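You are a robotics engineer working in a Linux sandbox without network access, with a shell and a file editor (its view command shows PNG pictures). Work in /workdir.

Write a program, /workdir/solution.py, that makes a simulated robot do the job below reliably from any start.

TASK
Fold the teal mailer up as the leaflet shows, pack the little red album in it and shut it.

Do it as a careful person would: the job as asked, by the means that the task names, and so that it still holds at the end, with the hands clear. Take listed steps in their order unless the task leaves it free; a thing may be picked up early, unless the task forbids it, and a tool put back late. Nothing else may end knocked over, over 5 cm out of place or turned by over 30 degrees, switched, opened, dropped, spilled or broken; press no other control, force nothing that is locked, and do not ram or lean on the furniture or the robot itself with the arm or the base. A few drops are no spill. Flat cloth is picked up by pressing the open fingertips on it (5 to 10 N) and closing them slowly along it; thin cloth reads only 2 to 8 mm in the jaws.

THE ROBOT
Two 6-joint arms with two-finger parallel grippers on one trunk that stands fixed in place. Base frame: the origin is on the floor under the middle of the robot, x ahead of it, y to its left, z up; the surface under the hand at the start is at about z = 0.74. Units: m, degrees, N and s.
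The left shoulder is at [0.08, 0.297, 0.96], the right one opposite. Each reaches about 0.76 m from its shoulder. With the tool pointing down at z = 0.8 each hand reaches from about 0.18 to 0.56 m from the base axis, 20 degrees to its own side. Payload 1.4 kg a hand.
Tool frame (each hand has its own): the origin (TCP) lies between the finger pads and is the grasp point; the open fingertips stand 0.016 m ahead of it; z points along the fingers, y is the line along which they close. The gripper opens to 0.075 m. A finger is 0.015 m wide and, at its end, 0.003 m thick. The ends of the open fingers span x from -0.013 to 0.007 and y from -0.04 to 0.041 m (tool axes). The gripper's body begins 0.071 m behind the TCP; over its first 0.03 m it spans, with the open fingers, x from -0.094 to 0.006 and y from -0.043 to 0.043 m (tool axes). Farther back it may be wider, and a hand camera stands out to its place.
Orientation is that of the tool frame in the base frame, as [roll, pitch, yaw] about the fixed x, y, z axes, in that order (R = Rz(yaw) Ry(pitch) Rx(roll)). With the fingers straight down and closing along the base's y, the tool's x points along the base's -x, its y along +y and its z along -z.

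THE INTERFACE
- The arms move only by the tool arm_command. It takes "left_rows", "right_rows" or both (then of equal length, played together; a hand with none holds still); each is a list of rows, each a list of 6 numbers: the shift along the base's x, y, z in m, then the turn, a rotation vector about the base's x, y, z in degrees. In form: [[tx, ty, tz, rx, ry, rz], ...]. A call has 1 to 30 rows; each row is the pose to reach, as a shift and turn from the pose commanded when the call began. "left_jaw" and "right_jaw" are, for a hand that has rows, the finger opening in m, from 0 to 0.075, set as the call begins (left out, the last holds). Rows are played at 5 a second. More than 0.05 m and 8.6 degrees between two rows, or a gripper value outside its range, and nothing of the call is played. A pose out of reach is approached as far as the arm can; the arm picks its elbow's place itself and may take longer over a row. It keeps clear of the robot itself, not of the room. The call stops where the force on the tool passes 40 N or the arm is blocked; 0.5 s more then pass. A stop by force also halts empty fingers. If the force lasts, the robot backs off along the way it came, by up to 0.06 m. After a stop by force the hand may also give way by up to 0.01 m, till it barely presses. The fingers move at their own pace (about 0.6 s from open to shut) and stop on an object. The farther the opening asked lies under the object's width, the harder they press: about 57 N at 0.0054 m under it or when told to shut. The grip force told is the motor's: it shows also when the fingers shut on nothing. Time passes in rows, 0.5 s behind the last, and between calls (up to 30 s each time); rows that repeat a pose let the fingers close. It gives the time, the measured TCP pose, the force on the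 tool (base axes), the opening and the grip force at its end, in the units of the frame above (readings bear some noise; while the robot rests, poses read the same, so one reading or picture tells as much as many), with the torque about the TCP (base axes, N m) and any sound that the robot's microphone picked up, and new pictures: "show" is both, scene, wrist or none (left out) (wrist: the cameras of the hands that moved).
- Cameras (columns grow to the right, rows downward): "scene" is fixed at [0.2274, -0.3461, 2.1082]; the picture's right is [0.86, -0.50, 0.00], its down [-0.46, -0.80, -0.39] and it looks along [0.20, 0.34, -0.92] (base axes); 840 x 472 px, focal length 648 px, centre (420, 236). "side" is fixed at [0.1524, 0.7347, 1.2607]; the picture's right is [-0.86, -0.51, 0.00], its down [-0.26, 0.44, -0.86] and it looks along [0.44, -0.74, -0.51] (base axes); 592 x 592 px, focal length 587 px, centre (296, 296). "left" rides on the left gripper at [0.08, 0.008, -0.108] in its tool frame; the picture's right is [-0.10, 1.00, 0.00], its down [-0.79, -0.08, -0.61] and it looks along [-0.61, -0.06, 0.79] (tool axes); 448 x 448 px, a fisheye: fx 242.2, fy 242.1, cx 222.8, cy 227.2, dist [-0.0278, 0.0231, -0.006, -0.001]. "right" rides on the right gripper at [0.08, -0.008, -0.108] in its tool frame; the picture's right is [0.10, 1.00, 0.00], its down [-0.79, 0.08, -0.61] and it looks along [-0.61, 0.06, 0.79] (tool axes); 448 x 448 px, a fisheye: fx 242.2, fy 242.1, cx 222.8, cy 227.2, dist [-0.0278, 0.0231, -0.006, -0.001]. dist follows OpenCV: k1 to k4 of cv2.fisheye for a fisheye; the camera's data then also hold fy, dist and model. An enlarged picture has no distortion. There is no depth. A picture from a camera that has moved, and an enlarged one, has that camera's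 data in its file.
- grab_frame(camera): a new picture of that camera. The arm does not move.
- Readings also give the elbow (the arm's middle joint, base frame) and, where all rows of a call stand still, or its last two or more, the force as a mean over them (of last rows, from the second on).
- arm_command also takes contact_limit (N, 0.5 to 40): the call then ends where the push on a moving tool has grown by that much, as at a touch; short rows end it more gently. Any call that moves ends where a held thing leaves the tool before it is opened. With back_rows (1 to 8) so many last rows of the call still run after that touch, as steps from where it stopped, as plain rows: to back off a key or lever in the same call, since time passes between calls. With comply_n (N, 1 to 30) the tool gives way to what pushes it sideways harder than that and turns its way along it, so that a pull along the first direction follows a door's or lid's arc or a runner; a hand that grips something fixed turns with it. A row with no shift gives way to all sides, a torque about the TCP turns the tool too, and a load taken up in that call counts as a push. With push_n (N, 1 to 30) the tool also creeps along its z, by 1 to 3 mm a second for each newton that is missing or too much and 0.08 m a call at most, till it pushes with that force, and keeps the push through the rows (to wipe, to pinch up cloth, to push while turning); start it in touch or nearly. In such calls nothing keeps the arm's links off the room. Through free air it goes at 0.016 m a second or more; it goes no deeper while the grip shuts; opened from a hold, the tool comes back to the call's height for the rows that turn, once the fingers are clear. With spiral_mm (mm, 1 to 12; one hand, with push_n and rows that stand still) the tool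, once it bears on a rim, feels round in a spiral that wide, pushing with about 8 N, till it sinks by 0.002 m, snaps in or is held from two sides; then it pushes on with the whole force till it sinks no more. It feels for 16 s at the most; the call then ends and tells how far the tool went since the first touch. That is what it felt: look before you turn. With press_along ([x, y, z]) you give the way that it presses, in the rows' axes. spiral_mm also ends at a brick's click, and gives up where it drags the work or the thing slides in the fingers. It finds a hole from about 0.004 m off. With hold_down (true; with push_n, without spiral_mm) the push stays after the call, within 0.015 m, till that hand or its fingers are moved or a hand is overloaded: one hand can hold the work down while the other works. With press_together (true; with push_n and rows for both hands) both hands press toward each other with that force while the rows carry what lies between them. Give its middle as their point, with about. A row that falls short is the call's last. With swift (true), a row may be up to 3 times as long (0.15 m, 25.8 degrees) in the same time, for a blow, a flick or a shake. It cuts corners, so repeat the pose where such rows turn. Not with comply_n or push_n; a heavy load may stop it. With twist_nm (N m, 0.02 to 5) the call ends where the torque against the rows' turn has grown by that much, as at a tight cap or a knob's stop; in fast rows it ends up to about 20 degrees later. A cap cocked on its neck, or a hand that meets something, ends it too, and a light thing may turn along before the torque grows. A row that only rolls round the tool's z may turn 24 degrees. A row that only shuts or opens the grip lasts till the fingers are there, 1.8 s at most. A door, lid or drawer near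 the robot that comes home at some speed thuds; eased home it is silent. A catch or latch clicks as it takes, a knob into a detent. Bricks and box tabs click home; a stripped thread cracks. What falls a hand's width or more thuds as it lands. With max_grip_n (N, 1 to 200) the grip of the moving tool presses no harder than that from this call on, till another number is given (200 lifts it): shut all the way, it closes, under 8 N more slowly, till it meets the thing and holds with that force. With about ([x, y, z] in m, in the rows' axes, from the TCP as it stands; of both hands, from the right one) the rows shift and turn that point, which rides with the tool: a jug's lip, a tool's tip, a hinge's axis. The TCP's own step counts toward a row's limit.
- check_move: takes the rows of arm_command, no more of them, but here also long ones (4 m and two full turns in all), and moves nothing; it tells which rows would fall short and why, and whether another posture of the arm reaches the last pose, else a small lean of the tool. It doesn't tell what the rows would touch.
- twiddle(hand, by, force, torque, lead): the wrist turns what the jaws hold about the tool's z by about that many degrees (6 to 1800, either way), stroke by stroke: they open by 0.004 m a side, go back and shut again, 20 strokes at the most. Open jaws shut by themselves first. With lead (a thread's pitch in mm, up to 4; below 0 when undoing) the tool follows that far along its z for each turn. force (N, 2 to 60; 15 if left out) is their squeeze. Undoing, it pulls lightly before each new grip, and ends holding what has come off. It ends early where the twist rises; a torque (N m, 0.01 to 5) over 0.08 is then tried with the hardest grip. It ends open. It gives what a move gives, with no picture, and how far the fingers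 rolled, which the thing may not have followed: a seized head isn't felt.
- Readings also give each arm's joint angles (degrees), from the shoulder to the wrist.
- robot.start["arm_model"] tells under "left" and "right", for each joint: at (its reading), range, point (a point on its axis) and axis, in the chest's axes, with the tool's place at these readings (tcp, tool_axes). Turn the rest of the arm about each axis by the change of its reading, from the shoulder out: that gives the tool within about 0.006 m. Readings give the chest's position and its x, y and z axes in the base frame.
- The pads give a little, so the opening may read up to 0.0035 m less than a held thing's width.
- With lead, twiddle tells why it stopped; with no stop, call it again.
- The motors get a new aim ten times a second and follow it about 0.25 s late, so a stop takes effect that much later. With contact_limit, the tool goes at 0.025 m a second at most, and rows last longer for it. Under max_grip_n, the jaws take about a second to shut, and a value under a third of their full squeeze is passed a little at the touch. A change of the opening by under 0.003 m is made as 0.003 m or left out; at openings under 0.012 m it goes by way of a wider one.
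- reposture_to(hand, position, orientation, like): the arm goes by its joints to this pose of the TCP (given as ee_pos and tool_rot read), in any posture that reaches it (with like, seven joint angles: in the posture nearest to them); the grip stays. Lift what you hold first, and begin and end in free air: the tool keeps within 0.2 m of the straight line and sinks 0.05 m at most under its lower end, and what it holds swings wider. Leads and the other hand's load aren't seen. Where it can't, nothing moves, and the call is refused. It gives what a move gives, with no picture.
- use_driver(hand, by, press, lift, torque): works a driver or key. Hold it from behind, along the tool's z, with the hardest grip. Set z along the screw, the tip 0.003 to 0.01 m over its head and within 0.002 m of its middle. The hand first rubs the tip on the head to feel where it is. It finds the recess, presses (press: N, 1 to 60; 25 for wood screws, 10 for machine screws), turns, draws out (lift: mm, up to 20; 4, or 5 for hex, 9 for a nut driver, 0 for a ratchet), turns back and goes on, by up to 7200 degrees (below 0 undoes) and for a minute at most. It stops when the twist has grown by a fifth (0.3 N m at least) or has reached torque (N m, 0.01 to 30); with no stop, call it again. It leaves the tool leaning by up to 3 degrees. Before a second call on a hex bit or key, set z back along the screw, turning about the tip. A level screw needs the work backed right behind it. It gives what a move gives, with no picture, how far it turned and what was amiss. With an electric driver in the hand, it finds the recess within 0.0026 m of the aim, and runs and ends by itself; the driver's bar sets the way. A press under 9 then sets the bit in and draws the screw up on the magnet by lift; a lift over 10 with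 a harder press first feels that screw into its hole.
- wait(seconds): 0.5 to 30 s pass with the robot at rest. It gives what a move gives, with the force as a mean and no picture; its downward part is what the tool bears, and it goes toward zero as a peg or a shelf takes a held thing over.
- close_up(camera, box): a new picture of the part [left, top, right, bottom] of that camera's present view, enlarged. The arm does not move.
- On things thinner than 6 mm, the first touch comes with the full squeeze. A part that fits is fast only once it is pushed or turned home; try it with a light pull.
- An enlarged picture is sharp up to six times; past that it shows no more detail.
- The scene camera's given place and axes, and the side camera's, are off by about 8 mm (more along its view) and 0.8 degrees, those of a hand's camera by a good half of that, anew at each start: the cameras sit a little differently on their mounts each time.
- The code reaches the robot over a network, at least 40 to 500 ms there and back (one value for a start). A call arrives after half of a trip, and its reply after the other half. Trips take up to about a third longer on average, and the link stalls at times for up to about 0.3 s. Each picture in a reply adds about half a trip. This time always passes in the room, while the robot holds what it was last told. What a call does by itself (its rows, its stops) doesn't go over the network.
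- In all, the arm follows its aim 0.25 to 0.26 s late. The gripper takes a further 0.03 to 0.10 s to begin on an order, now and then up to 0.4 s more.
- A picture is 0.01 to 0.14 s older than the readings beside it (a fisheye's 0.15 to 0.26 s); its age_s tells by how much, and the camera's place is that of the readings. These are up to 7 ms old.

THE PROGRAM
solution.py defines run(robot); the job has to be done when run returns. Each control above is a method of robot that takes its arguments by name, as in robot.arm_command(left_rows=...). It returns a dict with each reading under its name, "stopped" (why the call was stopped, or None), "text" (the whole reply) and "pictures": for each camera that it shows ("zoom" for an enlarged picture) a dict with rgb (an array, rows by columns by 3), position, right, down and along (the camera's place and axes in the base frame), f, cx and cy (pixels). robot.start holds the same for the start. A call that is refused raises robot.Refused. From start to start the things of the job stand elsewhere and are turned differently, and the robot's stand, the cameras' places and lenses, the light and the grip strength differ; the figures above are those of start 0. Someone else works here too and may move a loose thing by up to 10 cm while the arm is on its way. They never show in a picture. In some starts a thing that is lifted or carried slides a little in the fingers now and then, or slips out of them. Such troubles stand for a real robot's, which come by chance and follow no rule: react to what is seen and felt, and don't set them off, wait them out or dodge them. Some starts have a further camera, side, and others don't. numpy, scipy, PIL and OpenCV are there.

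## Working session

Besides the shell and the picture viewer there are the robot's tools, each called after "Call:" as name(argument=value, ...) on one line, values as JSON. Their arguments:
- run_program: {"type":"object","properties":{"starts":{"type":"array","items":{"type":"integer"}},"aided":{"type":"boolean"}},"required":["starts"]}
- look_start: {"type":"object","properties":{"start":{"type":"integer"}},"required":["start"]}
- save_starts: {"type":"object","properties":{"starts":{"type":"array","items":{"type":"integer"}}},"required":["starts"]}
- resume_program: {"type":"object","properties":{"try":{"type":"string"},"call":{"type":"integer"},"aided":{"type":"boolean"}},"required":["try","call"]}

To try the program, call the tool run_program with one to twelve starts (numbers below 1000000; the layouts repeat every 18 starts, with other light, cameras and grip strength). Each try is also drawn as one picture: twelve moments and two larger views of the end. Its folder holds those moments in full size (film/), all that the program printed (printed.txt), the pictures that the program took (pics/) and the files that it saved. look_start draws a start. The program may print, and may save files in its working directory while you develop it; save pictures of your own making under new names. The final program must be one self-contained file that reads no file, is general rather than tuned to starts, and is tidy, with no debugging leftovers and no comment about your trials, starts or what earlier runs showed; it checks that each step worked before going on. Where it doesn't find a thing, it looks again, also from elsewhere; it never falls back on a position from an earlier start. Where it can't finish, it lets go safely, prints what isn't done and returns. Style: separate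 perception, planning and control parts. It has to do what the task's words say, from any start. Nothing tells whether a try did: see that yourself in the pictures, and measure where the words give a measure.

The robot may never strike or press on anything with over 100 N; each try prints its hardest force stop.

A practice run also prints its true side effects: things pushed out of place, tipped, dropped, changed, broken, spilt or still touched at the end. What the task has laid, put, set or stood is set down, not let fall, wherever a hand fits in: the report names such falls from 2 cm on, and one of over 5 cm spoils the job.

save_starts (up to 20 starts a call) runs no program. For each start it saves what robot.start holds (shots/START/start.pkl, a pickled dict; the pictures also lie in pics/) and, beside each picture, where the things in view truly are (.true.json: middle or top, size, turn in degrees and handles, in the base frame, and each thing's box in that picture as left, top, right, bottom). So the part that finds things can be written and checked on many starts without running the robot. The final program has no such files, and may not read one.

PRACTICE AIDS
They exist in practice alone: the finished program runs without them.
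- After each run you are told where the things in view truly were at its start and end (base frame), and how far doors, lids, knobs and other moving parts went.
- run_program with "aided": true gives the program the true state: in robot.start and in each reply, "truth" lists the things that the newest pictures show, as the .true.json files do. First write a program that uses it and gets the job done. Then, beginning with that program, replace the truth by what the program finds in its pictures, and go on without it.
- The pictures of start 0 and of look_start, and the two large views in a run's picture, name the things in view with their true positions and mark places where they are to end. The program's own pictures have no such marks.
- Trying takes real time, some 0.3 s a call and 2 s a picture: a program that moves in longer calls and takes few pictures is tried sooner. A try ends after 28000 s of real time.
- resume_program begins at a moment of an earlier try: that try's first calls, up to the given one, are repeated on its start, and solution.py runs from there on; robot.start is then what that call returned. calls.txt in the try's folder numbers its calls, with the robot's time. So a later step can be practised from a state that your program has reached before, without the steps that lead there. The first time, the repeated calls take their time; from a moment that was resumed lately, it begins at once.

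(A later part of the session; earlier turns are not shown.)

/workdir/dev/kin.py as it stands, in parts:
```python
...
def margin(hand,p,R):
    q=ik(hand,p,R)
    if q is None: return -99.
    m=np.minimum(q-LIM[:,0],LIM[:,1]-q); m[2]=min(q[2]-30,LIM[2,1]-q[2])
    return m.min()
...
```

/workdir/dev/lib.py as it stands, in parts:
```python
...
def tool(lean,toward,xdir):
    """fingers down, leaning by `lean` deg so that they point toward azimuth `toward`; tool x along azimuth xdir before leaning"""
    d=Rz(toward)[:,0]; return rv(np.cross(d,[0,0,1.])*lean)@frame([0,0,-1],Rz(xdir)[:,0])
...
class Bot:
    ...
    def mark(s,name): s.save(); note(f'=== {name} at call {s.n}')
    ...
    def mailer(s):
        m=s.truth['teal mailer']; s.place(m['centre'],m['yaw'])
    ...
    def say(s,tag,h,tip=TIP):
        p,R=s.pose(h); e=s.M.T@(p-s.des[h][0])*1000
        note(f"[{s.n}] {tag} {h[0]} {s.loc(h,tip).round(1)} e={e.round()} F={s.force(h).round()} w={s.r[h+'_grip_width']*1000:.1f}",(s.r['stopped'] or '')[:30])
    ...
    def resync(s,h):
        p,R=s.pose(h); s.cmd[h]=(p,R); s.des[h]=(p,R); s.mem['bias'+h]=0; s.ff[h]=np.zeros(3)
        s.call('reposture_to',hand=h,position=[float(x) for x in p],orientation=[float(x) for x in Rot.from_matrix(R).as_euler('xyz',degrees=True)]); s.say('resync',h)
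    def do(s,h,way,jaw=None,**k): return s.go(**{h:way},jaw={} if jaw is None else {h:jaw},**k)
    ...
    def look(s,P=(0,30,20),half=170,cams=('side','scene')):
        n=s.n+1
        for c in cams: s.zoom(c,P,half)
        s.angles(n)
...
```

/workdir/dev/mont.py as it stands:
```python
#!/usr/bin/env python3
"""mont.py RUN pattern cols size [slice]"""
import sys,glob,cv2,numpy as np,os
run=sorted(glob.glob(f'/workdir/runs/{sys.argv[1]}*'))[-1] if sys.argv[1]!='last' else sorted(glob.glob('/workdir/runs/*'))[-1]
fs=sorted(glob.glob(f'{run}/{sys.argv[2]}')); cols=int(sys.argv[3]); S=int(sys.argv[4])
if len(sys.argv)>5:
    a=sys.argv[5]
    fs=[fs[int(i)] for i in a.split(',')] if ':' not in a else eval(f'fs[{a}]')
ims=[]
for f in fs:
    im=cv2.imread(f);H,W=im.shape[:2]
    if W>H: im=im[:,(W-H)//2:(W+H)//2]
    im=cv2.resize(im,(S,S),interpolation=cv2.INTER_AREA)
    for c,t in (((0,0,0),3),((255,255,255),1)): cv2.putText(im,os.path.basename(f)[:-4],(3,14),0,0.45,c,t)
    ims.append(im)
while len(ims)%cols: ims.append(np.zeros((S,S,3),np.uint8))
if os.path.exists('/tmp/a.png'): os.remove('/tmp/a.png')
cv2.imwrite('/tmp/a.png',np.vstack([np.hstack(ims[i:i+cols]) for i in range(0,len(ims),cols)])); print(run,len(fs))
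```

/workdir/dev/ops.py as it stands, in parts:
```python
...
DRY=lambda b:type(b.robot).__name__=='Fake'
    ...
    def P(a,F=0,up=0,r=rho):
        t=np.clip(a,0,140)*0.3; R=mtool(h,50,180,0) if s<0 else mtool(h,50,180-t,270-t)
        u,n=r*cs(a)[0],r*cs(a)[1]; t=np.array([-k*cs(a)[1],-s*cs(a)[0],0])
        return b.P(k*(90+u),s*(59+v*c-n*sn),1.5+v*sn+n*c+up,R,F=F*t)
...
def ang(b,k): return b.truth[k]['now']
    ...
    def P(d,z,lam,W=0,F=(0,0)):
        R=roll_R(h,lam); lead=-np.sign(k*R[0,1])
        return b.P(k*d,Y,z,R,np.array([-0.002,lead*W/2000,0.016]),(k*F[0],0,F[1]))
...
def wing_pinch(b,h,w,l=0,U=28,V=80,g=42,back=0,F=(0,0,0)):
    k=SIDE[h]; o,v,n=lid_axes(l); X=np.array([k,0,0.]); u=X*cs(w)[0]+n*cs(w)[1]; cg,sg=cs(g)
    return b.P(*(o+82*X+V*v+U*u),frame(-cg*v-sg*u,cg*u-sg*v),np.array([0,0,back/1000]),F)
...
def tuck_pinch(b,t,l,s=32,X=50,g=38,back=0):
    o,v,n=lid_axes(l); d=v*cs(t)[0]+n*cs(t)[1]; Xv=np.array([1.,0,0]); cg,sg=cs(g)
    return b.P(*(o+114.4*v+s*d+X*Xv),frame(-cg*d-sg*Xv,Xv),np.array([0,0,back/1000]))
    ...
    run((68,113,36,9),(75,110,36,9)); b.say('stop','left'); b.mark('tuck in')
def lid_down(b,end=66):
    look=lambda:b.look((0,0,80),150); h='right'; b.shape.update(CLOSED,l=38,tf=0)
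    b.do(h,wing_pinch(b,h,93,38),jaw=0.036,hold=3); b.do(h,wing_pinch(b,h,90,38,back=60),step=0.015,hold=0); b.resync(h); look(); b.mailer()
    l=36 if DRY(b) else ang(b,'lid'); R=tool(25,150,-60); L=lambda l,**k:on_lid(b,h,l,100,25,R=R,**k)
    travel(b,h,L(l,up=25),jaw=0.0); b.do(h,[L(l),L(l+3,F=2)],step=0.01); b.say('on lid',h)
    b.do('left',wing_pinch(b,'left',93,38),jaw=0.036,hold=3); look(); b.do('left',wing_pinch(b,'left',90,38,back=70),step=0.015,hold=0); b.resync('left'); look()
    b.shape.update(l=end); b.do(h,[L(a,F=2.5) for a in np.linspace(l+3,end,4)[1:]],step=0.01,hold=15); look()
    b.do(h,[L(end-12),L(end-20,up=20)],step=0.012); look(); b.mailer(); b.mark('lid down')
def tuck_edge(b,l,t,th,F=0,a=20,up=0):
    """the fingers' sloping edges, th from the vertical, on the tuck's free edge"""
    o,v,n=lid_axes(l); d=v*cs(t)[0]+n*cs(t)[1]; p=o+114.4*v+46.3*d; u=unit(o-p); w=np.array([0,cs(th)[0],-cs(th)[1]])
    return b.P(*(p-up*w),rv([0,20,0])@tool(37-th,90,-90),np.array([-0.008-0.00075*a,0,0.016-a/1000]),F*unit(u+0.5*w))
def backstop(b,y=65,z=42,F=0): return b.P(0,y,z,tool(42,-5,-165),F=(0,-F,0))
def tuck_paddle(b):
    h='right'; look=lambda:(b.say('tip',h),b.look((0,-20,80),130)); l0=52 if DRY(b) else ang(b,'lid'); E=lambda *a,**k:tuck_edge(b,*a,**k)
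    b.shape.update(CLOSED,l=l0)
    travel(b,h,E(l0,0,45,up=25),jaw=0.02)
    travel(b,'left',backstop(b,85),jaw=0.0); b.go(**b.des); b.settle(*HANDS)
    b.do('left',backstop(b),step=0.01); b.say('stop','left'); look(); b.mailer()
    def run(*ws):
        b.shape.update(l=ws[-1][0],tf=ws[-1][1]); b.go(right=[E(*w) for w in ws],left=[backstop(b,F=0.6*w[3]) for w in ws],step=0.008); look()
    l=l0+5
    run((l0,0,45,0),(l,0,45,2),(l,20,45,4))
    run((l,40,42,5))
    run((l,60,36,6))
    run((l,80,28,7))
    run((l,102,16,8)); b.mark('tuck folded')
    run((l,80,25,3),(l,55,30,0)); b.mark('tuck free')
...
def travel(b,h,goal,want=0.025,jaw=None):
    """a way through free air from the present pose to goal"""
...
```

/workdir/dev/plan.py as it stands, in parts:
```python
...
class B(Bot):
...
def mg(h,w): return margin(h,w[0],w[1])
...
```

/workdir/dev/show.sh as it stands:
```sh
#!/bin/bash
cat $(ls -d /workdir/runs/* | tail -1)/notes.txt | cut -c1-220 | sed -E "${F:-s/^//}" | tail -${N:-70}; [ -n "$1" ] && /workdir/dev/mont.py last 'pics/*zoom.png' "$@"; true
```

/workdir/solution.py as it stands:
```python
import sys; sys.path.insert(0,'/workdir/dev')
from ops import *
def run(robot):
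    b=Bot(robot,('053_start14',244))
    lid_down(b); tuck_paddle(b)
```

Call:
resume_program(try="053_start14", call=244, aided=true)

```text
start 14: the program crashed; ended at 635 s after 27 calls; force stops 0; side effects: swap box front is still touched; picture: runs/065_start14/film.png
truly, at the start (base frame, m): teal mailer middle [0.43, 0.047, 0.741], turned -79.0 degrees; little red album middle [0.632, -0.148, 0.751], turned -163.0 degrees; teal mailer inside top [0.434, 0.048, 0.743], turned -79.0 degrees; teal mailer left front ear middle [0.326, 0.145, 0.741], turned to -0.0 degrees (shut 90.0, open 0.0); teal mailer front wall middle [0.347, 0.031, 0.741], turned to 0.0 degrees (shut 90.0, open 0.0); teal mailer left outer wall middle [0.408, 0.165, 0.741], turned to -0.0 degrees (shut 90.0, open 0.0); teal mailer left wall top middle [0.402, 0.194, 0.741], turned to 0.0 degrees (shut 90.0, open 0.0); teal mailer left inner wall middle [0.397, 0.223, 0.741], turned to 0.0 degrees (shut 90.0, open 0.0); teal mailer right front ear middle [0.369, -0.083, 0.741], turned to -0.0 degrees (shut 90.0, open 0.0); teal mailer left back ear middle [0.491, 0.177, 0.741], turned to 0.0 degrees (shut 90.0, open 0.0); teal mailer back wall middle [0.515, 0.063, 0.741], turned to -0.0 degrees (shut 90.0, open 0.0); teal mailer right outer wall middle [0.453, -0.071, 0.741], turned to -0.0 degrees (shut 90.0, open 0.0); teal mailer right wall top middle [0.458, -0.1, 0.741], turned to 0.0 degrees (shut 90.0, open 0.0); teal mailer right back ear middle [0.535, -0.051, 0.741], turned to 0.0 degrees (shut 90.0, open 0.0); teal mailer right inner wall middle [0.464, -0.129, 0.741], turned to 0.0 degrees (shut 90.0, open 0.0); teal mailer left lid wing middle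 [0.579, 0.178, 0.741], turned to 0.0 degrees (shut 90.0, open 0.0)
truly, at the end (base frame, m): teal mailer middle [0.408, -0.073, 0.741], turned -151.0 degrees; little red album middle [0.405, -0.05, 0.754], turned -52.0 degrees; teal mailer inside top [0.41, -0.077, 0.743], turned -151.0 degrees; teal mailer left front ear middle [0.471, 0.0, 0.767], turned to 89.5 degrees (shut 90.0, open 0.0); teal mailer left wall top middle [0.487, -0.029, 0.794], turned to 90.7 degrees (shut 90.0, open 0.0); teal mailer left inner wall middle [0.483, -0.031, 0.768], turned to 88.5 degrees (shut 90.0, open 0.0); teal mailer left outer wall middle [0.49, -0.028, 0.768], turned to 89.5 degrees (shut 90.0, open 0.0); teal mailer front wall middle [0.379, -0.021, 0.768], turned to 89.4 degrees (shut 90.0, open 0.0); teal mailer left lid wing middle [0.502, -0.053, 0.847], turned to 58.2 degrees (shut 90.0, open 0.0); teal mailer back wall middle [0.436, -0.125, 0.768], turned to 89.9 degrees (shut 90.0, open 0.0); teal mailer lid middle [0.429, -0.112, 0.85], turned to 15.5 degrees (shut 90.0, open 0.0); teal mailer tuck flap middle [0.419, -0.093, 0.927], turned to 0.4 degrees (shut 90.0, open 0.0); teal mailer right inner wall middle [0.332, -0.115, 0.769], turned to 93.2 degrees (shut 90.0, open 0.0); teal mailer right wall top middle [0.329, -0.117, 0.795], turned to 86.0 degrees (shut 90.0, open 0.0); teal mailer right outer wall middle [0.326, -0.118, 0.768], turned to 89.5 degrees (shut 90.0, open 0.0); teal mailer right lid wing middle [0.339, -0.145, 0.848], turned to 48.4 degrees (shut 90.0, open 0.0)
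truly, parts that move: teal mailer left front ear turns from 90 (shut) to 0 (open) degrees: -0 at the start, -0 to 89.5 on the way, 89.5 at the end; teal mailer front wall turns from 90 (shut) to 0 (open) degrees: 0 at the start, 0 to 89.5 on the way, 89.4 at the end; teal mailer left outer wall turns from 90 (shut) to 0 (open) degrees: -0 at the start, -0 to 89.5 on the way, 89.5 at the end; teal mailer left wall top turns from 90 (shut) to 0 (open) degrees: 0 at the start, 0 to 90.9 on the way, 90.7 at the end; teal mailer left inner wall turns from 90 (shut) to 0 (open) degrees: 0 at the start, 0 to 88.5 on the way, 88.5 at the end; teal mailer right front ear turns from 90 (shut) to 0 (open) degrees: -0 at the start, -0 to 89.5 on the way, 89.5 at the end; teal mailer left back ear turns from 90 (shut) to 0 (open) degrees: 0 at the start, 0 to 0 on the way, 0 at the end; teal mailer back wall turns from 90 (shut) to 0 (open) degrees: -0 at the start, -0 to 91.5 on the way, 89.9 at the end
Traceback (most recent call last):
  File "solution.py", line 5, in run
    lid_down(b); tuck_paddle(b)
                 ~~~~~~~~~~~^^^
  File "/workdir/dev/ops.py", line 309, in tuck_paddle
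    run((l0,0,45,0),(l,0,45,2),(l,20,45,4))
    ~~~^^^^^^^^^^^^^^^^^^^^^^^^^^^^^^^^^^^^
  File "/workdir/dev/ops.py", line 307, in run
    b.shape.update(l=ws[-1][0],tf=ws[-1][1]); b.go(right=[E(*w) for w in ws],left=[backstop(b,F=0.6*w[3]) for w in ws],step=0.008); look()
                                              ~~~~^^^^^^^^^^^^^^^^^^^^^^^^^^^^^^^^^^^^^^^^^^^^^^^^^^^^^^^^^^^^^^^^^^^^^^^^^^^^^^^^
  File "/workdir/dev/lib.py", line 79, in go
    if margin(h,p,R)<0: raise RuntimeError(f'reach {h} after call {s.n}: {(s.M.T@(p-s.c)*1000).round()} q={q}')
                        ^^^^^^^^^^^^^^^^^^^^^^^^^^^^^^^^^^^^^^^^^^^^^^^^^^^^^^^^^^^^^^^^^^^^^^^^^^^^^^^^^^^^^^^
RuntimeError: reach left after call 271: [-43.  -8.  52.] q=None
```

```bash
cd /workdir; F='s/ (l|r)(be|fe|iw|ow|wt)=[0-9]+//g;s/array//g;/settle/d' dev/show.sh 6 250 1::2
```

```text
[247] resync r [ 85.7 -56.3 110. ] e=[ 2.  0. -0.] F=[-0. -0.  0.] w=36.1 
       fw=89 llw=98 l=34 rlw=84 [0. 6. 8.] -3 5
    travel right cost 0.8
[251] on lid r [ 27.4   0.9 135.8] e=[ 2.  0. -0.] F=[-2.  4.  1.] w=0.0 
       bw=91 fw=89 llw=63 l=21 rlw=51 [  3. -34.   1.] -8 0
[256] resync l [-85.8 -61.4 129.1] e=[-1.  0.  1.] F=[ 0. -1.  1.] w=36.1 
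       bw=91 fw=89 llw=58 l=19 rlw=51 [  4. -43.   2.] -6 0
       bw=91 llw=58 l=21 rlw=49 [ -1. -84.   1.] -17 0
       bw=91 fw=90 llw=58 l=16 rlw=49 [ -1. -84.   1.] -17 0
=== lid down at call 264
    travel right cost 0.5
    travel left cost 10.2
[269] stop l [ 0.3 65.7 40.9] e=[ 0.  1. -1.] F=[-0.  6.  0.] w=0.0 
[269] tip r [ -5.1 -27.1 209.1] e=[ 0.  0. -2.] F=[-4.  2.  1.] w=20.0 
       bw=90 fw=89 llw=58 l=16 [61. 61.  1.] -41 0
/workdir/runs/065_start14 6
```

View /tmp/a.png

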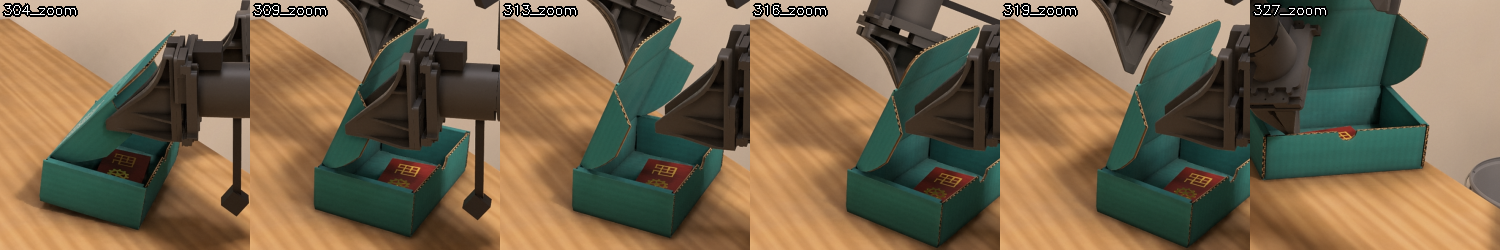

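```bash
cd /workdir; dev/mont.py last 'pics/*zoom.png' 4 380 1:5; sed -n 245,252p runs/065_start14/calls.txt | cut -c1-200
```

```text
/workdir/runs/065_start14 4
245 595.4 s arm_command
246 597.1 s arm_command
247 598.0 s reposture_to
248 598.2 s close_up
249 598.5 s close_up
250 604.0 s arm_command
251 605.9 s arm_command
252 607.4 s arm_command
```

View /tmp/a.png

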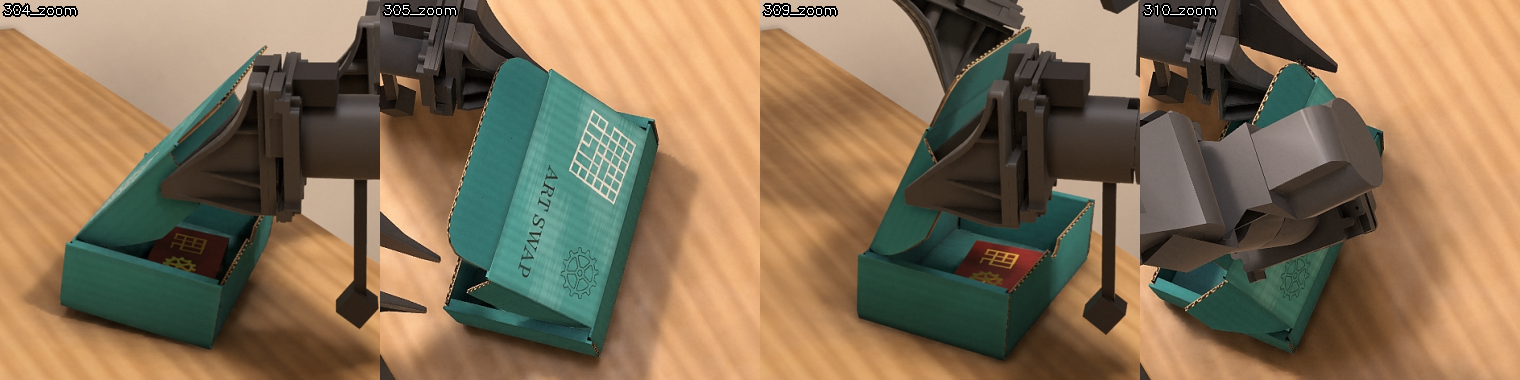

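```bash
cd /workdir; python3 - <<'E'
s=open('/workdir/dev/ops.py').read()
a=s.index("    l=36 if DRY(b) else ang(b,'lid'); R=tool(25,150,-60)"); e=s.index("def tuck_edge")
s=s[:a]+'''    l=38 if DRY(b) else ang(b,'lid')+b.truth['teal mailer']['tilt']; G=lambda l,**k:tuck_pinch(b,0,l,s=30,X=48,g=45,**k)
    travel(b,h,G(l,back=45),jaw=0.05); b.do(h,G(l),step=0.012); b.do(h,G(l),jaw=0.0,hold=4); b.say('tuck',h)
    b.do('left',wing_pinch(b,'left',93,38),jaw=0.036,hold=3); look(); b.do('left',wing_pinch(b,'left',90,38,back=70),step=0.015,hold=0); b.resync('left')
    b.shape.update(l=end); b.do(h,[(*G(a)[:2],np.array([0,0,-2.])) for a in np.linspace(l,end,5)[1:]],step=0.012,hold=15); look()
    b.do(h,G(end-12),hold=0); b.do(h,G(end-12),jaw=0.04,hold=3); b.do(h,G(end-14,back=50),step=0.015); look(); b.mailer(); b.mark('lid down')
'''+s[e:]
open('/workdir/dev/ops.py','w').write(s)
E
dev/dry.py 14; grep travel /tmp/dry/notes.txt
```

```text
call 246: {'l:llw': 7}
call 250: {'l:llw': 7}
call 251: {'l:llw': 7}
call 252: {'l:llw': 7, 'r:tf': 2}
call 253: {'r:tf': 2}
call 256: {'r:tf': 2}
call 258: joint 5 {'r:tf': 2}
call 261: {'r:tf': 3}
call 262: {'r:tf': 5}
call 278: {'r:tf': 4}
call 281: {'r:l': 2, 'r:tf': 2}
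call 284: {'r:l': 1, 'r:tf': 1}
call 287: {'r:l': 1, 'r:tf': 1}
dry ok 289 calls
    travel right cost 0.7
    travel right cost 0.6
    travel left cost 1.0
```

Call:
resume_program(try="053_start14", call=244, aided=true)

```text
start 14: the program crashed; ended at 623 s after 21 calls; force stops 0; side effects: none; picture: runs/066_start14/film.png
truly, at the start (base frame, m): teal mailer middle [0.43, 0.047, 0.741], turned -79.0 degrees; little red album middle [0.632, -0.148, 0.751], turned -163.0 degrees; teal mailer inside top [0.434, 0.048, 0.743], turned -79.0 degrees; teal mailer left front ear middle [0.326, 0.145, 0.741], turned to -0.0 degrees (shut 90.0, open 0.0); teal mailer front wall middle [0.347, 0.031, 0.741], turned to 0.0 degrees (shut 90.0, open 0.0); teal mailer left outer wall middle [0.408, 0.165, 0.741], turned to -0.0 degrees (shut 90.0, open 0.0); teal mailer left wall top middle [0.402, 0.194, 0.741], turned to 0.0 degrees (shut 90.0, open 0.0); teal mailer left inner wall middle [0.397, 0.223, 0.741], turned to 0.0 degrees (shut 90.0, open 0.0); teal mailer right front ear middle [0.369, -0.083, 0.741], turned to -0.0 degrees (shut 90.0, open 0.0); teal mailer left back ear middle [0.491, 0.177, 0.741], turned to 0.0 degrees (shut 90.0, open 0.0); teal mailer back wall middle [0.515, 0.063, 0.741], turned to -0.0 degrees (shut 90.0, open 0.0); teal mailer right outer wall middle [0.453, -0.071, 0.741], turned to -0.0 degrees (shut 90.0, open 0.0); teal mailer right wall top middle [0.458, -0.1, 0.741], turned to 0.0 degrees (shut 90.0, open 0.0); teal mailer right back ear middle [0.535, -0.051, 0.741], turned to 0.0 degrees (shut 90.0, open 0.0); teal mailer right inner wall middle [0.464, -0.129, 0.741], turned to 0.0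 degrees (shut 90.0, open 0.0); teal mailer left lid wing middle [0.579, 0.178, 0.741], turned to 0.0 degrees (shut 90.0, open 0.0)
truly, at the end (base frame, m): teal mailer middle [0.48, 0.012, 0.741], turned -94.0 degrees; little red album middle [0.456, 0.022, 0.754], turned 3.0 degrees; teal mailer inside top [0.484, 0.012, 0.743], turned -94.0 degrees; teal mailer left lid wing middle [0.499, 0.098, 0.838], turned to 76.1 degrees (shut 90.0, open 0.0); teal mailer tuck flap middle [0.474, 0.013, 0.916], turned to 1.4 degrees (shut 90.0, open 0.0); teal mailer left front ear middle [0.452, 0.104, 0.767], turned to 89.5 degrees (shut 90.0, open 0.0); teal mailer front wall middle [0.42, 0.016, 0.768], turned to 89.5 degrees (shut 90.0, open 0.0); teal mailer left wall top middle [0.485, 0.102, 0.794], turned to 90.8 degrees (shut 90.0, open 0.0); teal mailer right lid wing middle [0.488, -0.075, 0.838], turned to 76.9 degrees (shut 90.0, open 0.0); teal mailer left inner wall middle [0.485, 0.099, 0.768], turned to 88.4 degrees (shut 90.0, open 0.0); teal mailer left outer wall middle [0.486, 0.106, 0.768], turned to 89.5 degrees (shut 90.0, open 0.0); teal mailer lid middle [0.511, 0.01, 0.846], turned to 26.1 degrees (shut 90.0, open 0.0); teal mailer right wall top middle [0.474, -0.078, 0.795], turned to 86.0 degrees (shut 90.0, open 0.0); teal mailer right inner wall middle [0.474, -0.074, 0.769], turned to 93.2 degrees (shut 90.0, open 0.0); teal mailer right outer wall middle [0.474, -0.081, 0.768], turned to 89.4 degrees (shut 90.0, open 0.0); teal mailer back wall middle [0.538, 0.009, 0.768], turned to 91.3 degrees (shut 90.0, open 0.0)
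truly, parts that move: teal mailer left front ear turns from 90 (shut) to 0 (open) degrees: -0 at the start, -0 to 89.5 on the way, 89.5 at the end; teal mailer front wall turns from 90 (shut) to 0 (open) degrees: 0 at the start, 0 to 89.5 on the way, 89.5 at the end; teal mailer left outer wall turns from 90 (shut) to 0 (open) degrees: -0 at the start, -0 to 89.5 on the way, 89.5 at the end; teal mailer left wall top turns from 90 (shut) to 0 (open) degrees: 0 at the start, 0 to 90.9 on the way, 90.8 at the end; teal mailer left inner wall turns from 90 (shut) to 0 (open) degrees: 0 at the start, 0 to 88.4 on the way, 88.4 at the end; teal mailer right front ear turns from 90 (shut) to 0 (open) degrees: -0 at the start, -0 to 89.5 on the way, 89.5 at the end; teal mailer left back ear turns from 90 (shut) to 0 (open) degrees: 0 at the start, 0 to 0 on the way, 0 at the end; teal mailer back wall turns from 90 (shut) to 0 (open) degrees: -0 at the start, -0 to 91.4 on the way, 91.3 at the end
Traceback (most recent call last):
  File "solution.py", line 5, in run
    lid_down(b); tuck_paddle(b)
                 ~~~~~~~~~~~^^^
  File "/workdir/dev/ops.py", line 303, in tuck_paddle
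    travel(b,h,E(l0,0,45,up=25),jaw=0.02)
    ~~~~~~^^^^^^^^^^^^^^^^^^^^^^^^^^^^^^^
  File "/workdir/dev/ops.py", line 345, in travel
    x=np.array([0,0,up,0,0,up,0.1,0.1]); c=cost(x,joint,best[0])
                                           ~~~~^^^^^^^^^^^^^^^^^
  File "/workdir/dev/ops.py", line 333, in cost
    for p,R in way(x,joint)[:-1]:
               ~~~^^^^^^^^^
  File "/workdir/dev/ops.py", line 327, in way
    R=fk(h,q0+(q1-q0)*s)[1] if joint else rv(v*s)@R0
               ~~^~~
TypeError: unsupported operand type(s) for -: 'NoneType' and 'float'
```

```bash
cd /workdir; F='s/ (l|r)(be|fe|iw|ow|wt)=[0-9]+//g;s/array//g;/settle/d' dev/show.sh 6 250 1::2
```

```text
[247] resync r [ 85.  -56.9 109.7] e=[1. 1. 1.] F=[ 0. -0.  1.] w=36.1 
       fw=89 llw=99 l=33 rlw=84 [0. 6. 8.] -3 5
    travel right cost 0.6
[252] tuck r [ 37.8 -26.5 153.5] e=[ 2. -2. -7.] F=[ 2. -1.  0.] w=2.1 
       bw=91 fw=89 llw=80 l=30 rlw=81 tf=3 [-2. -1.  8.] -1 6
[257] resync l [-85.5 -61.1 129.7] e=[-1.  0.  1.] F=[ 0. -0.  1.] w=36.1 
       fw=90 llw=88 l=53 rlw=88 tf=7 [-0.  2. 14.] -3 8
       bw=91 fw=90 llw=76 l=26 rlw=77 [-13.  23.   1.] -1 0
=== lid down at call 265
/workdir/runs/066_start14 4
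```

View /tmp/a.png

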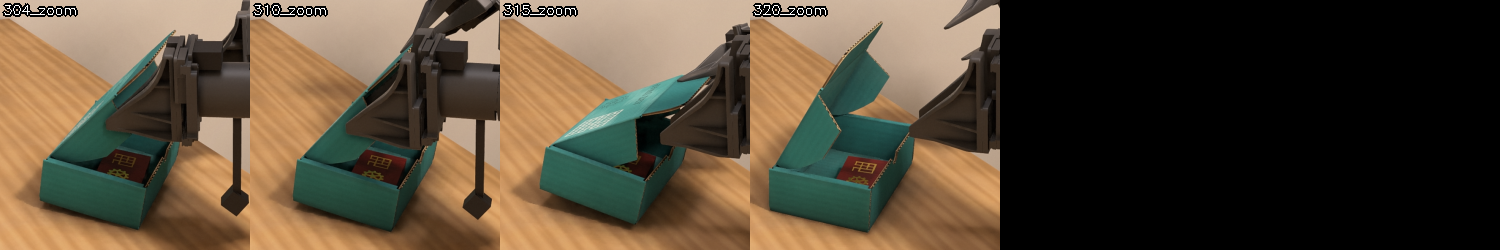

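```bash
cd /workdir; python3 - <<'E'
s=open('/workdir/dev/ops.py').read()
s=s.replace("def lid_down(b,end=66):","def lid_down(b,end=80):").replace("G=lambda l,**k:tuck_pinch(b,0,l,s=30,X=48,g=45,**k)","G=lambda l,t=0,**k:tuck_pinch(b,t,l,s=30,X=48,g=45,**k)")
s=s.replace("b.do('left',wing_pinch(b,'left',90,38,back=70),step=0.015,hold=0); b.resync('left')\n    b.shape.update(l=end); b.do(h,[(*G(a)[:2],np.array([0,0,-2.])) for a in np.linspace(l,end,5)[1:]],step=0.012,hold=15); look()",
"p,R,_=wing_pinch(b,'left',90,38,back=55); b.do('left',[(p,R),(p-b.M[:,0]*0.07,R)],step=0.015,hold=0); b.resync('left')\n    b.shape.update(l=end); b.do(h,[(*G(a,-12)[:2],np.array([0,0,-2.5])) for a in np.linspace(l,end+3,5)[1:]],step=0.012,hold=15); look()")
s=s.replace("b.do(h,G(end-12),hold=0); b.do(h,G(end-12),jaw=0.04,hold=3); b.do(h,G(end-14,back=50),step=0.015)","b.do(h,G(60,-5),hold=0); b.do(h,G(60,-5),jaw=0.04,hold=3); b.do(h,G(57,back=50),step=0.015)")
open('/workdir/dev/ops.py','w').write(s)
E
dev/dry.py 14 | grep -v "{'[lr]:[a-z]*': [0-9]}"
```

```text
call 252: {'l:llw': 7, 'r:tf': 2}
FAIL reach left after call 255: [-152.  -66.  110.] q=[-41.466   28.7398 164.0124 -89.5109  40.7013  -8.7238]
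```

Call:
resume_program(try="053_start14", call=244, aided=true)

```text
start 14: the program crashed; ended at 610 s after 11 calls; force stops 0; side effects: swap box flap is still touched; picture: runs/067_start14/film.png
truly, at the start (base frame, m): teal mailer middle [0.43, 0.047, 0.741], turned -79.0 degrees; little red album middle [0.632, -0.148, 0.751], turned -163.0 degrees; teal mailer inside top [0.434, 0.048, 0.743], turned -79.0 degrees; teal mailer left front ear middle [0.326, 0.145, 0.741], turned to -0.0 degrees (shut 90.0, open 0.0); teal mailer front wall middle [0.347, 0.031, 0.741], turned to 0.0 degrees (shut 90.0, open 0.0); teal mailer left outer wall middle [0.408, 0.165, 0.741], turned to -0.0 degrees (shut 90.0, open 0.0); teal mailer left wall top middle [0.402, 0.194, 0.741], turned to 0.0 degrees (shut 90.0, open 0.0); teal mailer left inner wall middle [0.397, 0.223, 0.741], turned to 0.0 degrees (shut 90.0, open 0.0); teal mailer right front ear middle [0.369, -0.083, 0.741], turned to -0.0 degrees (shut 90.0, open 0.0); teal mailer left back ear middle [0.491, 0.177, 0.741], turned to 0.0 degrees (shut 90.0, open 0.0); teal mailer back wall middle [0.515, 0.063, 0.741], turned to -0.0 degrees (shut 90.0, open 0.0); teal mailer right outer wall middle [0.453, -0.071, 0.741], turned to -0.0 degrees (shut 90.0, open 0.0); teal mailer right wall top middle [0.458, -0.1, 0.741], turned to 0.0 degrees (shut 90.0, open 0.0); teal mailer right back ear middle [0.535, -0.051, 0.741], turned to 0.0 degrees (shut 90.0, open 0.0); teal mailer right inner wall middle [0.464, -0.129, 0.741], turned to 0.0 degrees (shut 90.0, open 0.0); teal mailer left lid wing middle [0.579, 0.178, 0.741], turned to 0.0 degrees (shut 90.0, open 0.0)
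truly, at the end (base frame, m): teal mailer middle [0.455, 0.001, 0.747], turned -94.0 degrees; little red album middle [0.441, 0.011, 0.759], turned 2.0 degrees; teal mailer inside top [0.458, 0.001, 0.749], turned -94.0 degrees; teal mailer left lid wing middle [0.462, 0.086, 0.841], turned to 79.8 degrees (shut 90.0, open 0.0); teal mailer tuck flap middle [0.422, 0.003, 0.914], turned to 3.9 degrees (shut 90.0, open 0.0); teal mailer left wall top middle [0.456, 0.091, 0.8], turned to 90.8 degrees (shut 90.0, open 0.0); teal mailer right lid wing middle [0.45, -0.084, 0.841], turned to 80.9 degrees (shut 90.0, open 0.0); teal mailer lid middle [0.472, 0.0, 0.852], turned to 30.2 degrees (shut 90.0, open 0.0); teal mailer left inner wall middle [0.458, 0.087, 0.774], turned to 88.4 degrees (shut 90.0, open 0.0); teal mailer left outer wall middle [0.459, 0.094, 0.774], turned to 89.4 degrees (shut 90.0, open 0.0); teal mailer left front ear middle [0.425, 0.093, 0.769], turned to 89.5 degrees (shut 90.0, open 0.0); teal mailer right wall top middle [0.443, -0.089, 0.801], turned to 86.0 degrees (shut 90.0, open 0.0); teal mailer front wall middle [0.393, 0.005, 0.768], turned to 89.4 degrees (shut 90.0, open 0.0); teal mailer back wall middle [0.51, -0.003, 0.78], turned to 91.4 degrees (shut 90.0, open 0.0); teal mailer right inner wall middle [0.446, -0.085, 0.775], turned to 93.2 degrees (shut 90.0, open 0.0); teal mailer right outer wall middle [0.445, -0.092, 0.774], turned to 89.4 degrees (shut 90.0, open 0.0)
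truly, parts that move: teal mailer left front ear turns from 90 (shut) to 0 (open) degrees: -0 at the start, -0 to 89.5 on the way, 89.5 at the end; teal mailer front wall turns from 90 (shut) to 0 (open) degrees: 0 at the start, 0 to 89.4 on the way, 89.4 at the end; teal mailer left outer wall turns from 90 (shut) to 0 (open) degrees: -0 at the start, -0 to 89.5 on the way, 89.4 at the end; teal mailer left wall top turns from 90 (shut) to 0 (open) degrees: 0 at the start, 0 to 90.9 on the way, 90.8 at the end; teal mailer left inner wall turns from 90 (shut) to 0 (open) degrees: 0 at the start, 0 to 88.4 on the way, 88.4 at the end; teal mailer right front ear turns from 90 (shut) to 0 (open) degrees: -0 at the start, -0 to 89.5 on the way, 89.5 at the end; teal mailer left back ear turns from 90 (shut) to 0 (open) degrees: 0 at the start, 0 to 0 on the way, 0 at the end; teal mailer back wall turns from 90 (shut) to 0 (open) degrees: -0 at the start, -0 to 91.4 on the way, 91.4 at the end
Traceback (most recent call last):
  File "solution.py", line 5, in run
    lid_down(b); tuck_paddle(b)
    ~~~~~~~~^^^
  File "/workdir/dev/ops.py", line 292, in lid_down
    b.do('left',wing_pinch(b,'left',93,38),jaw=0.036,hold=3); look(); p,R,_=wing_pinch(b,'left',90,38,back=55); b.do('left',[(p,R),(p-b.M[:,0]*0.07,R)],step=0.015,hold=0); b.resync('left')
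                                                                                                                ~~~~^^^^^^^^^^^^^^^^^^^^^^^^^^^^^^^^^^^^^^^^^^^^^^^^^^^^^^
  File "/workdir/dev/lib.py", line 117, in do
    def do(s,h,way,jaw=None,**k): return s.go(**{h:way},jaw={} if jaw is None else {h:jaw},**k)
                                         ~~~~^^^^^^^^^^^^^^^^^^^^^^^^^^^^^^^^^^^^^^^^^^^^^^^^^^
  File "/workdir/dev/lib.py", line 79, in go
    if margin(h,p,R)<0: raise RuntimeError(f'reach {h} after call {s.n}: {(s.M.T@(p-s.c)*1000).round()} q={q}')
                        ^^^^^^^^^^^^^^^^^^^^^^^^^^^^^^^^^^^^^^^^^^^^^^^^^^^^^^^^^^^^^^^^^^^^^^^^^^^^^^^^^^^^^^^
RuntimeError: reach left after call 255: [-138.  -66.  110.] q=[-39.7497  29.3555 161.3033 -88.2479  36.1024  -7.3882]
```

```bash
cd /workdir; F='s/ (l|r)(be|fe|iw|ow|wt)=[0-9]+//g;s/array//g;/settle/d' dev/show.sh 5 280 1::2
```

```text
[247] resync r [ 85.8 -56.7 110.1] e=[ 2. -0. -0.] F=[ 1. -0.  0.] w=36.1 
       fw=89 llw=99 l=34 rlw=84 [0. 6. 8.] -3 5
    travel right cost 0.8
[252] tuck r [ 37.8 -26.1 154.3] e=[ 2. -1. -6.] F=[ 2. -1.  1.] w=2.1 
       bw=91 fw=89 llw=80 l=30 rlw=81 tf=4 [-1. -1.  7.] -1 6
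/workdir/runs/067_start14 2
```

View /tmp/a.png

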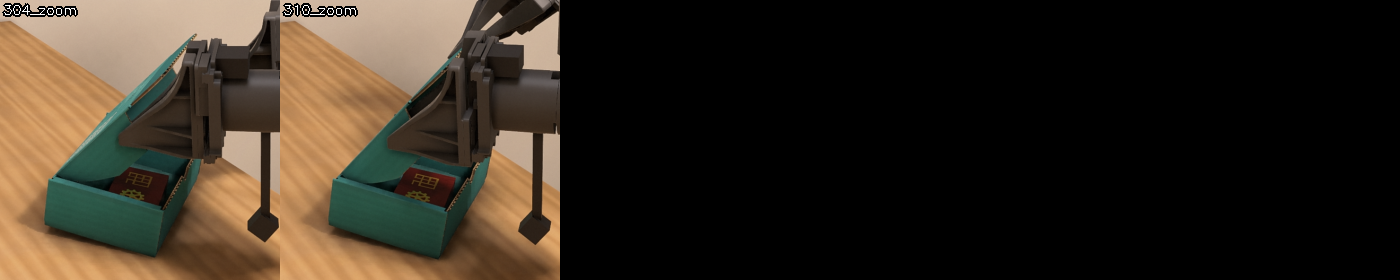

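```bash
cd /workdir; python3 - <<'E'
s=open('/workdir/dev/ops.py').read()
s=s.replace("p,R,_=wing_pinch(b,'left',90,38,back=55); b.do('left',[(p,R),(p-b.M[:,0]*0.07,R)],step=0.015,hold=0); b.resync('left')","b.do('left',wing_pinch(b,'left',90,38,back=55),step=0.015,hold=0); b.resync('left'); travel(b,'left',b.P(-150,20,110,tool(42,-5,-165)))")
s=s.replace("b.do(h,G(l),jaw=0.0,hold=4); b.say('tuck',h)","b.do(h,G(l),jaw=0.0,hold=4); b.do(h,(*G(l+1,-12)[:2],np.array([0,0,-2.5]))); b.say('tuck',h)")
open('/workdir/dev/ops.py','w').write(s)
E
dev/dry.py 14 | grep -v "{'[lr]:[a-z]*': [0-9]}"
```

```text
call 252: {'l:llw': 7, 'r:tf': 2}
call 253: {'l:llw': 7, 'r:tf': 3}
FAIL reach right after call 259: [ 48. -80.  88.] q=[ 43.8348  42.1047 158.2997 -94.5071   3.35   -74.4376]
```

```bash
cd /workdir; cat > dev/t.py <<'E'
from plan import *
for c,yaw in (((0.45,0.0),-90),((0.48,0.0),-90),((0.45,0.0),-80),((0.45,0.0),-100)):
  b=B(c,yaw); print(c,yaw)
  for g in (25,45,60,75):
    print('  ',g,[round(mg('right',tuck_pinch(b,t,l,s=30,X=48,g=g,back=k))) for l,t,k in ((36,0,45),(36,-12,0),(60,-12,0),(75,-12,0),(83,-12,0),(83,-20,0),(57,0,50))])
E
python3 dev/t.py
```

```text
(0.45, 0.0) -90
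   25 [53, 61, 35, 24, 2, 21, 22]
   45 [41, 57, 25, 5, -16, 0, 12]
   60 [37, 41, 23, -5, -23, -10, 11]
   75 [21, 25, 19, -11, -24, -15, 14]
(0.48, 0.0) -90
   25 [57, 59, 40, 27, 5, 23, 26]
   45 [47, 56, 31, 10, -10, 5, 17]
   60 [40, 40, 30, 2, -15, -3, 18]
   75 [20, 24, 24, -3, -16, -7, 20]
(0.45, 0.0) -80
   25 [48, 50, 32, 19, -6, 14, 18]
   45 [40, 45, 28, 8, -15, 2, 15]
   60 [30, 33, 29, 6, -15, 1, 20]
   75 [12, 15, 18, 7, -10, 3, 10]
(0.45, 0.0) -100
   25 [55, 65, 40, 32, 16, 32, 30]
   45 [38, 52, 27, 9, -10, 4, 13]
   60 [30, 43, 21, -7, -23, -12, 8]
   75 [26, 37, 8, -19, -30, -23, -3]
```

```bash
cd /workdir; sed -i 's/tuck_pinch(b,t,l,s=30,X=48,g=45,\*\*k)/tuck_pinch(b,t,l,s=30,X=40,g=20,**k)/; s/(\*G(a,-12)\[:2\]/(*G(a,-15)[:2]/' dev/ops.py; dev/dry.py 14 | grep -v "{'[lr]:[a-z]*': [0-9]}"
```

```text
call 252: hands 12 {'l:llw': 7, 'r:tf': 6}
call 253: hands 14 {'l:llw': 7, 'r:tf': 6}
call 283: {'r:l': 2, 'r:tf': 2}
call 286: {'r:l': 1, 'r:tf': 1}
call 289: {'r:l': 1, 'r:tf': 1}
dry ok 291 calls
```

```bash
cd /workdir; sed -i 's/s=30,X=40,g=20,/s=30,X=50,g=22,/' dev/ops.py; dev/dry.py 14 | grep -v "{'[lr]:[a-z]*': [0-9]}" | tail -4
```

```text
call 283: {'r:l': 2, 'r:tf': 2}
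call 286: {'r:l': 1, 'r:tf': 1}
call 289: {'r:l': 1, 'r:tf': 1}
dry ok 291 calls
```

Call:
resume_program(try="053_start14", call=244, aided=true)

```text
start 14: the program crashed; ended at 637 s after 24 calls; force stops 0; side effects: none; picture: runs/068_start14/film.png
truly, at the start (base frame, m): teal mailer middle [0.43, 0.047, 0.741], turned -79.0 degrees; little red album middle [0.632, -0.148, 0.751], turned -163.0 degrees; teal mailer inside top [0.434, 0.048, 0.743], turned -79.0 degrees; teal mailer left front ear middle [0.326, 0.145, 0.741], turned to -0.0 degrees (shut 90.0, open 0.0); teal mailer front wall middle [0.347, 0.031, 0.741], turned to 0.0 degrees (shut 90.0, open 0.0); teal mailer left outer wall middle [0.408, 0.165, 0.741], turned to -0.0 degrees (shut 90.0, open 0.0); teal mailer left wall top middle [0.402, 0.194, 0.741], turned to 0.0 degrees (shut 90.0, open 0.0); teal mailer left inner wall middle [0.397, 0.223, 0.741], turned to 0.0 degrees (shut 90.0, open 0.0); teal mailer right front ear middle [0.369, -0.083, 0.741], turned to -0.0 degrees (shut 90.0, open 0.0); teal mailer left back ear middle [0.491, 0.177, 0.741], turned to 0.0 degrees (shut 90.0, open 0.0); teal mailer back wall middle [0.515, 0.063, 0.741], turned to -0.0 degrees (shut 90.0, open 0.0); teal mailer right outer wall middle [0.453, -0.071, 0.741], turned to -0.0 degrees (shut 90.0, open 0.0); teal mailer right wall top middle [0.458, -0.1, 0.741], turned to 0.0 degrees (shut 90.0, open 0.0); teal mailer right back ear middle [0.535, -0.051, 0.741], turned to 0.0 degrees (shut 90.0, open 0.0); teal mailer right inner wall middle [0.464, -0.129, 0.741], turned to 0.0 degrees (shut 90.0, open 0.0); teal mailer left lid wing middle [0.579, 0.178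, 0.741], turned to 0.0 degrees (shut 90.0, open 0.0)
truly, at the end (base frame, m): teal mailer middle [0.447, 0.006, 0.741], turned -95.0 degrees; little red album middle [0.435, 0.017, 0.754], turned -1.0 degrees; teal mailer inside top [0.451, 0.006, 0.743], turned -95.0 degrees; teal mailer tuck flap middle [0.402, 0.011, 0.886], turned to 1.5 degrees (shut 90.0, open 0.0); teal mailer left lid wing middle [0.455, 0.089, 0.819], turned to 87.0 degrees (shut 90.0, open 0.0); teal mailer left wall top middle [0.455, 0.096, 0.794], turned to 90.8 degrees (shut 90.0, open 0.0); teal mailer left outer wall middle [0.455, 0.1, 0.768], turned to 89.5 degrees (shut 90.0, open 0.0); teal mailer left inner wall middle [0.455, 0.092, 0.768], turned to 88.4 degrees (shut 90.0, open 0.0); teal mailer left front ear middle [0.422, 0.099, 0.767], turned to 89.5 degrees (shut 90.0, open 0.0); teal mailer lid middle [0.461, 0.005, 0.833], turned to 46.8 degrees (shut 90.0, open 0.0); teal mailer front wall middle [0.388, 0.012, 0.768], turned to 89.5 degrees (shut 90.0, open 0.0); teal mailer right lid wing middle [0.44, -0.076, 0.819], turned to 87.1 degrees (shut 90.0, open 0.0); teal mailer right wall top middle [0.438, -0.083, 0.795], turned to 87.7 degrees (shut 90.0, open 0.0); teal mailer back wall middle [0.505, 0.001, 0.768], turned to 91.4 degrees (shut 90.0, open 0.0); teal mailer right inner wall middle [0.439, -0.08, 0.769], turned to 91.5 degrees (shut 90.0, open 0.0); teal mailer right outer wall middle [0.438, -0.087, 0.768], turned to 89.4 degrees (shut 90.0, open 0.0)
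truly, parts that move: teal mailer left front ear turns from 90 (shut) to 0 (open) degrees: -0 at the start, -0 to 89.5 on the way, 89.5 at the end; teal mailer front wall turns from 90 (shut) to 0 (open) degrees: 0 at the start, 0 to 89.5 on the way, 89.5 at the end; teal mailer left outer wall turns from 90 (shut) to 0 (open) degrees: -0 at the start, -0 to 89.5 on the way, 89.5 at the end; teal mailer left wall top turns from 90 (shut) to 0 (open) degrees: 0 at the start, 0 to 90.9 on the way, 90.8 at the end; teal mailer left inner wall turns from 90 (shut) to 0 (open) degrees: 0 at the start, 0 to 88.4 on the way, 88.4 at the end; teal mailer right front ear turns from 90 (shut) to 0 (open) degrees: -0 at the start, -0 to 89.5 on the way, 89.5 at the end; teal mailer left back ear turns from 90 (shut) to 0 (open) degrees: 0 at the start, 0 to 0 on the way, 0 at the end; teal mailer back wall turns from 90 (shut) to 0 (open) degrees: -0 at the start, -0 to 91.4 on the way, 91.4 at the end
Traceback (most recent call last):
  File "solution.py", line 5, in run
    lid_down(b); tuck_paddle(b)
                 ~~~~~~~~~~~^^^
  File "/workdir/dev/ops.py", line 304, in tuck_paddle
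    travel(b,'left',backstop(b,85),jaw=0.0); b.go(**b.des); b.settle(*HANDS)
    ~~~~~~^^^^^^^^^^^^^^^^^^^^^^^^^^^^^^^^^
  File "/workdir/dev/ops.py", line 353, in travel
    return b.do(h,way(*best[1:]),jaw=jaw,step=0.03,turn=8,hold=0)
           ~~~~^^^^^^^^^^^^^^^^^^^^^^^^^^^^^^^^^^^^^^^^^^^^^^^^^^
  File "/workdir/dev/lib.py", line 117, in do
    def do(s,h,way,jaw=None,**k): return s.go(**{h:way},jaw={} if jaw is None else {h:jaw},**k)
                                         ~~~~^^^^^^^^^^^^^^^^^^^^^^^^^^^^^^^^^^^^^^^^^^^^^^^^^^
  File "/workdir/dev/lib.py", line 79, in go
    if margin(h,p,R)<0: raise RuntimeError(f'reach {h} after call {s.n}: {(s.M.T@(p-s.c)*1000).round()} q={q}')
                        ^^^^^^^^^^^^^^^^^^^^^^^^^^^^^^^^^^^^^^^^^^^^^^^^^^^^^^^^^^^^^^^^^^^^^^^^^^^^^^^^^^^^^^^
RuntimeError: reach left after call 268: [-12.  85.  52.] q=[-23.0032  78.0569  25.3781  65.1121 -40.6905  52.7377]
```

```bash
cd /workdir; F='s/ (l|r)(be|fe|iw|ow|wt)=[0-9]+//g;s/array//g;/settle/d' dev/show.sh 5 280 1::2
```

```text
[247] resync r [ 85.  -56.9 109.9] e=[1. 1. 1.] F=[ 0. -0.  1.] w=36.1 
       fw=89 llw=99 l=33 rlw=84 [0. 6. 8.] -3 5
    travel right cost 0.8
[253] tuck r [ 42.3 -21.3 154.8] e=[-0. -0. -3.] F=[ 2. -2.  2.] w=2.1 
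       bw=91 fw=89 llw=78 l=29 rlw=79 [ -0. -17.   2.] -1 0
[258] resync l [-85.1 -45.3 129.9] e=[-1.  0.  1.] F=[ 1. -0.  1.] w=36.1 
    travel left cost 0.6
       fw=90 llw=88 l=78 rlw=88 tf=-10 [ -3. -18.   1.] 1 0
       fw=90 llw=87 l=47 rlw=87 tf=2 [-6. -9.  1.] -2 0
=== lid down at call 267
    travel right cost 0.3
    travel left cost 1.1
/workdir/runs/068_start14 4
```

View /tmp/a.png

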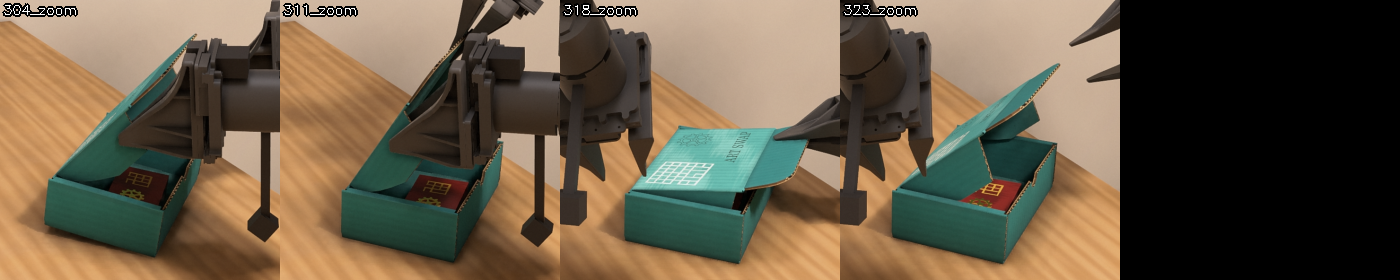

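```bash
cd /workdir; sed -i 's/b.P(0,y,z,tool(42,-5,-165),F=(0,-F,0))/b.P(0,y,z,tool(45,4,-160),F=(0,-F,0))/' dev/ops.py; sed -i 's/m\[2\]=min(q\[2\]-30/m[2]=min(q[2]-22/' dev/kin.py; sed -i "s/l0=52 if DRY(b) else ang(b,'lid')/l0=ang(b,'lid')/" dev/ops.py
cat > solution.py <<'E'
import sys; sys.path.insert(0,'/workdir/dev')
from ops import *
def run(robot):
    b=Bot(robot,('068_start14',267))
    tuck_paddle(b)
E
dev/dry.py 14
```

```text
call 271: {'l:l': 3}
call 274: {'l:l': 4}
call 277: {'l:l': 4}
call 280: {'l:l': 4, 'r:tf': 6}
call 283: {'l:l': 4, 'r:l': 6, 'r:tf': 3}
call 286: {'l:l': 4, 'r:l': 2, 'r:tf': 1}
call 289: {'l:l': 4, 'r:l': 3, 'r:tf': 1}
dry ok 291 calls
```

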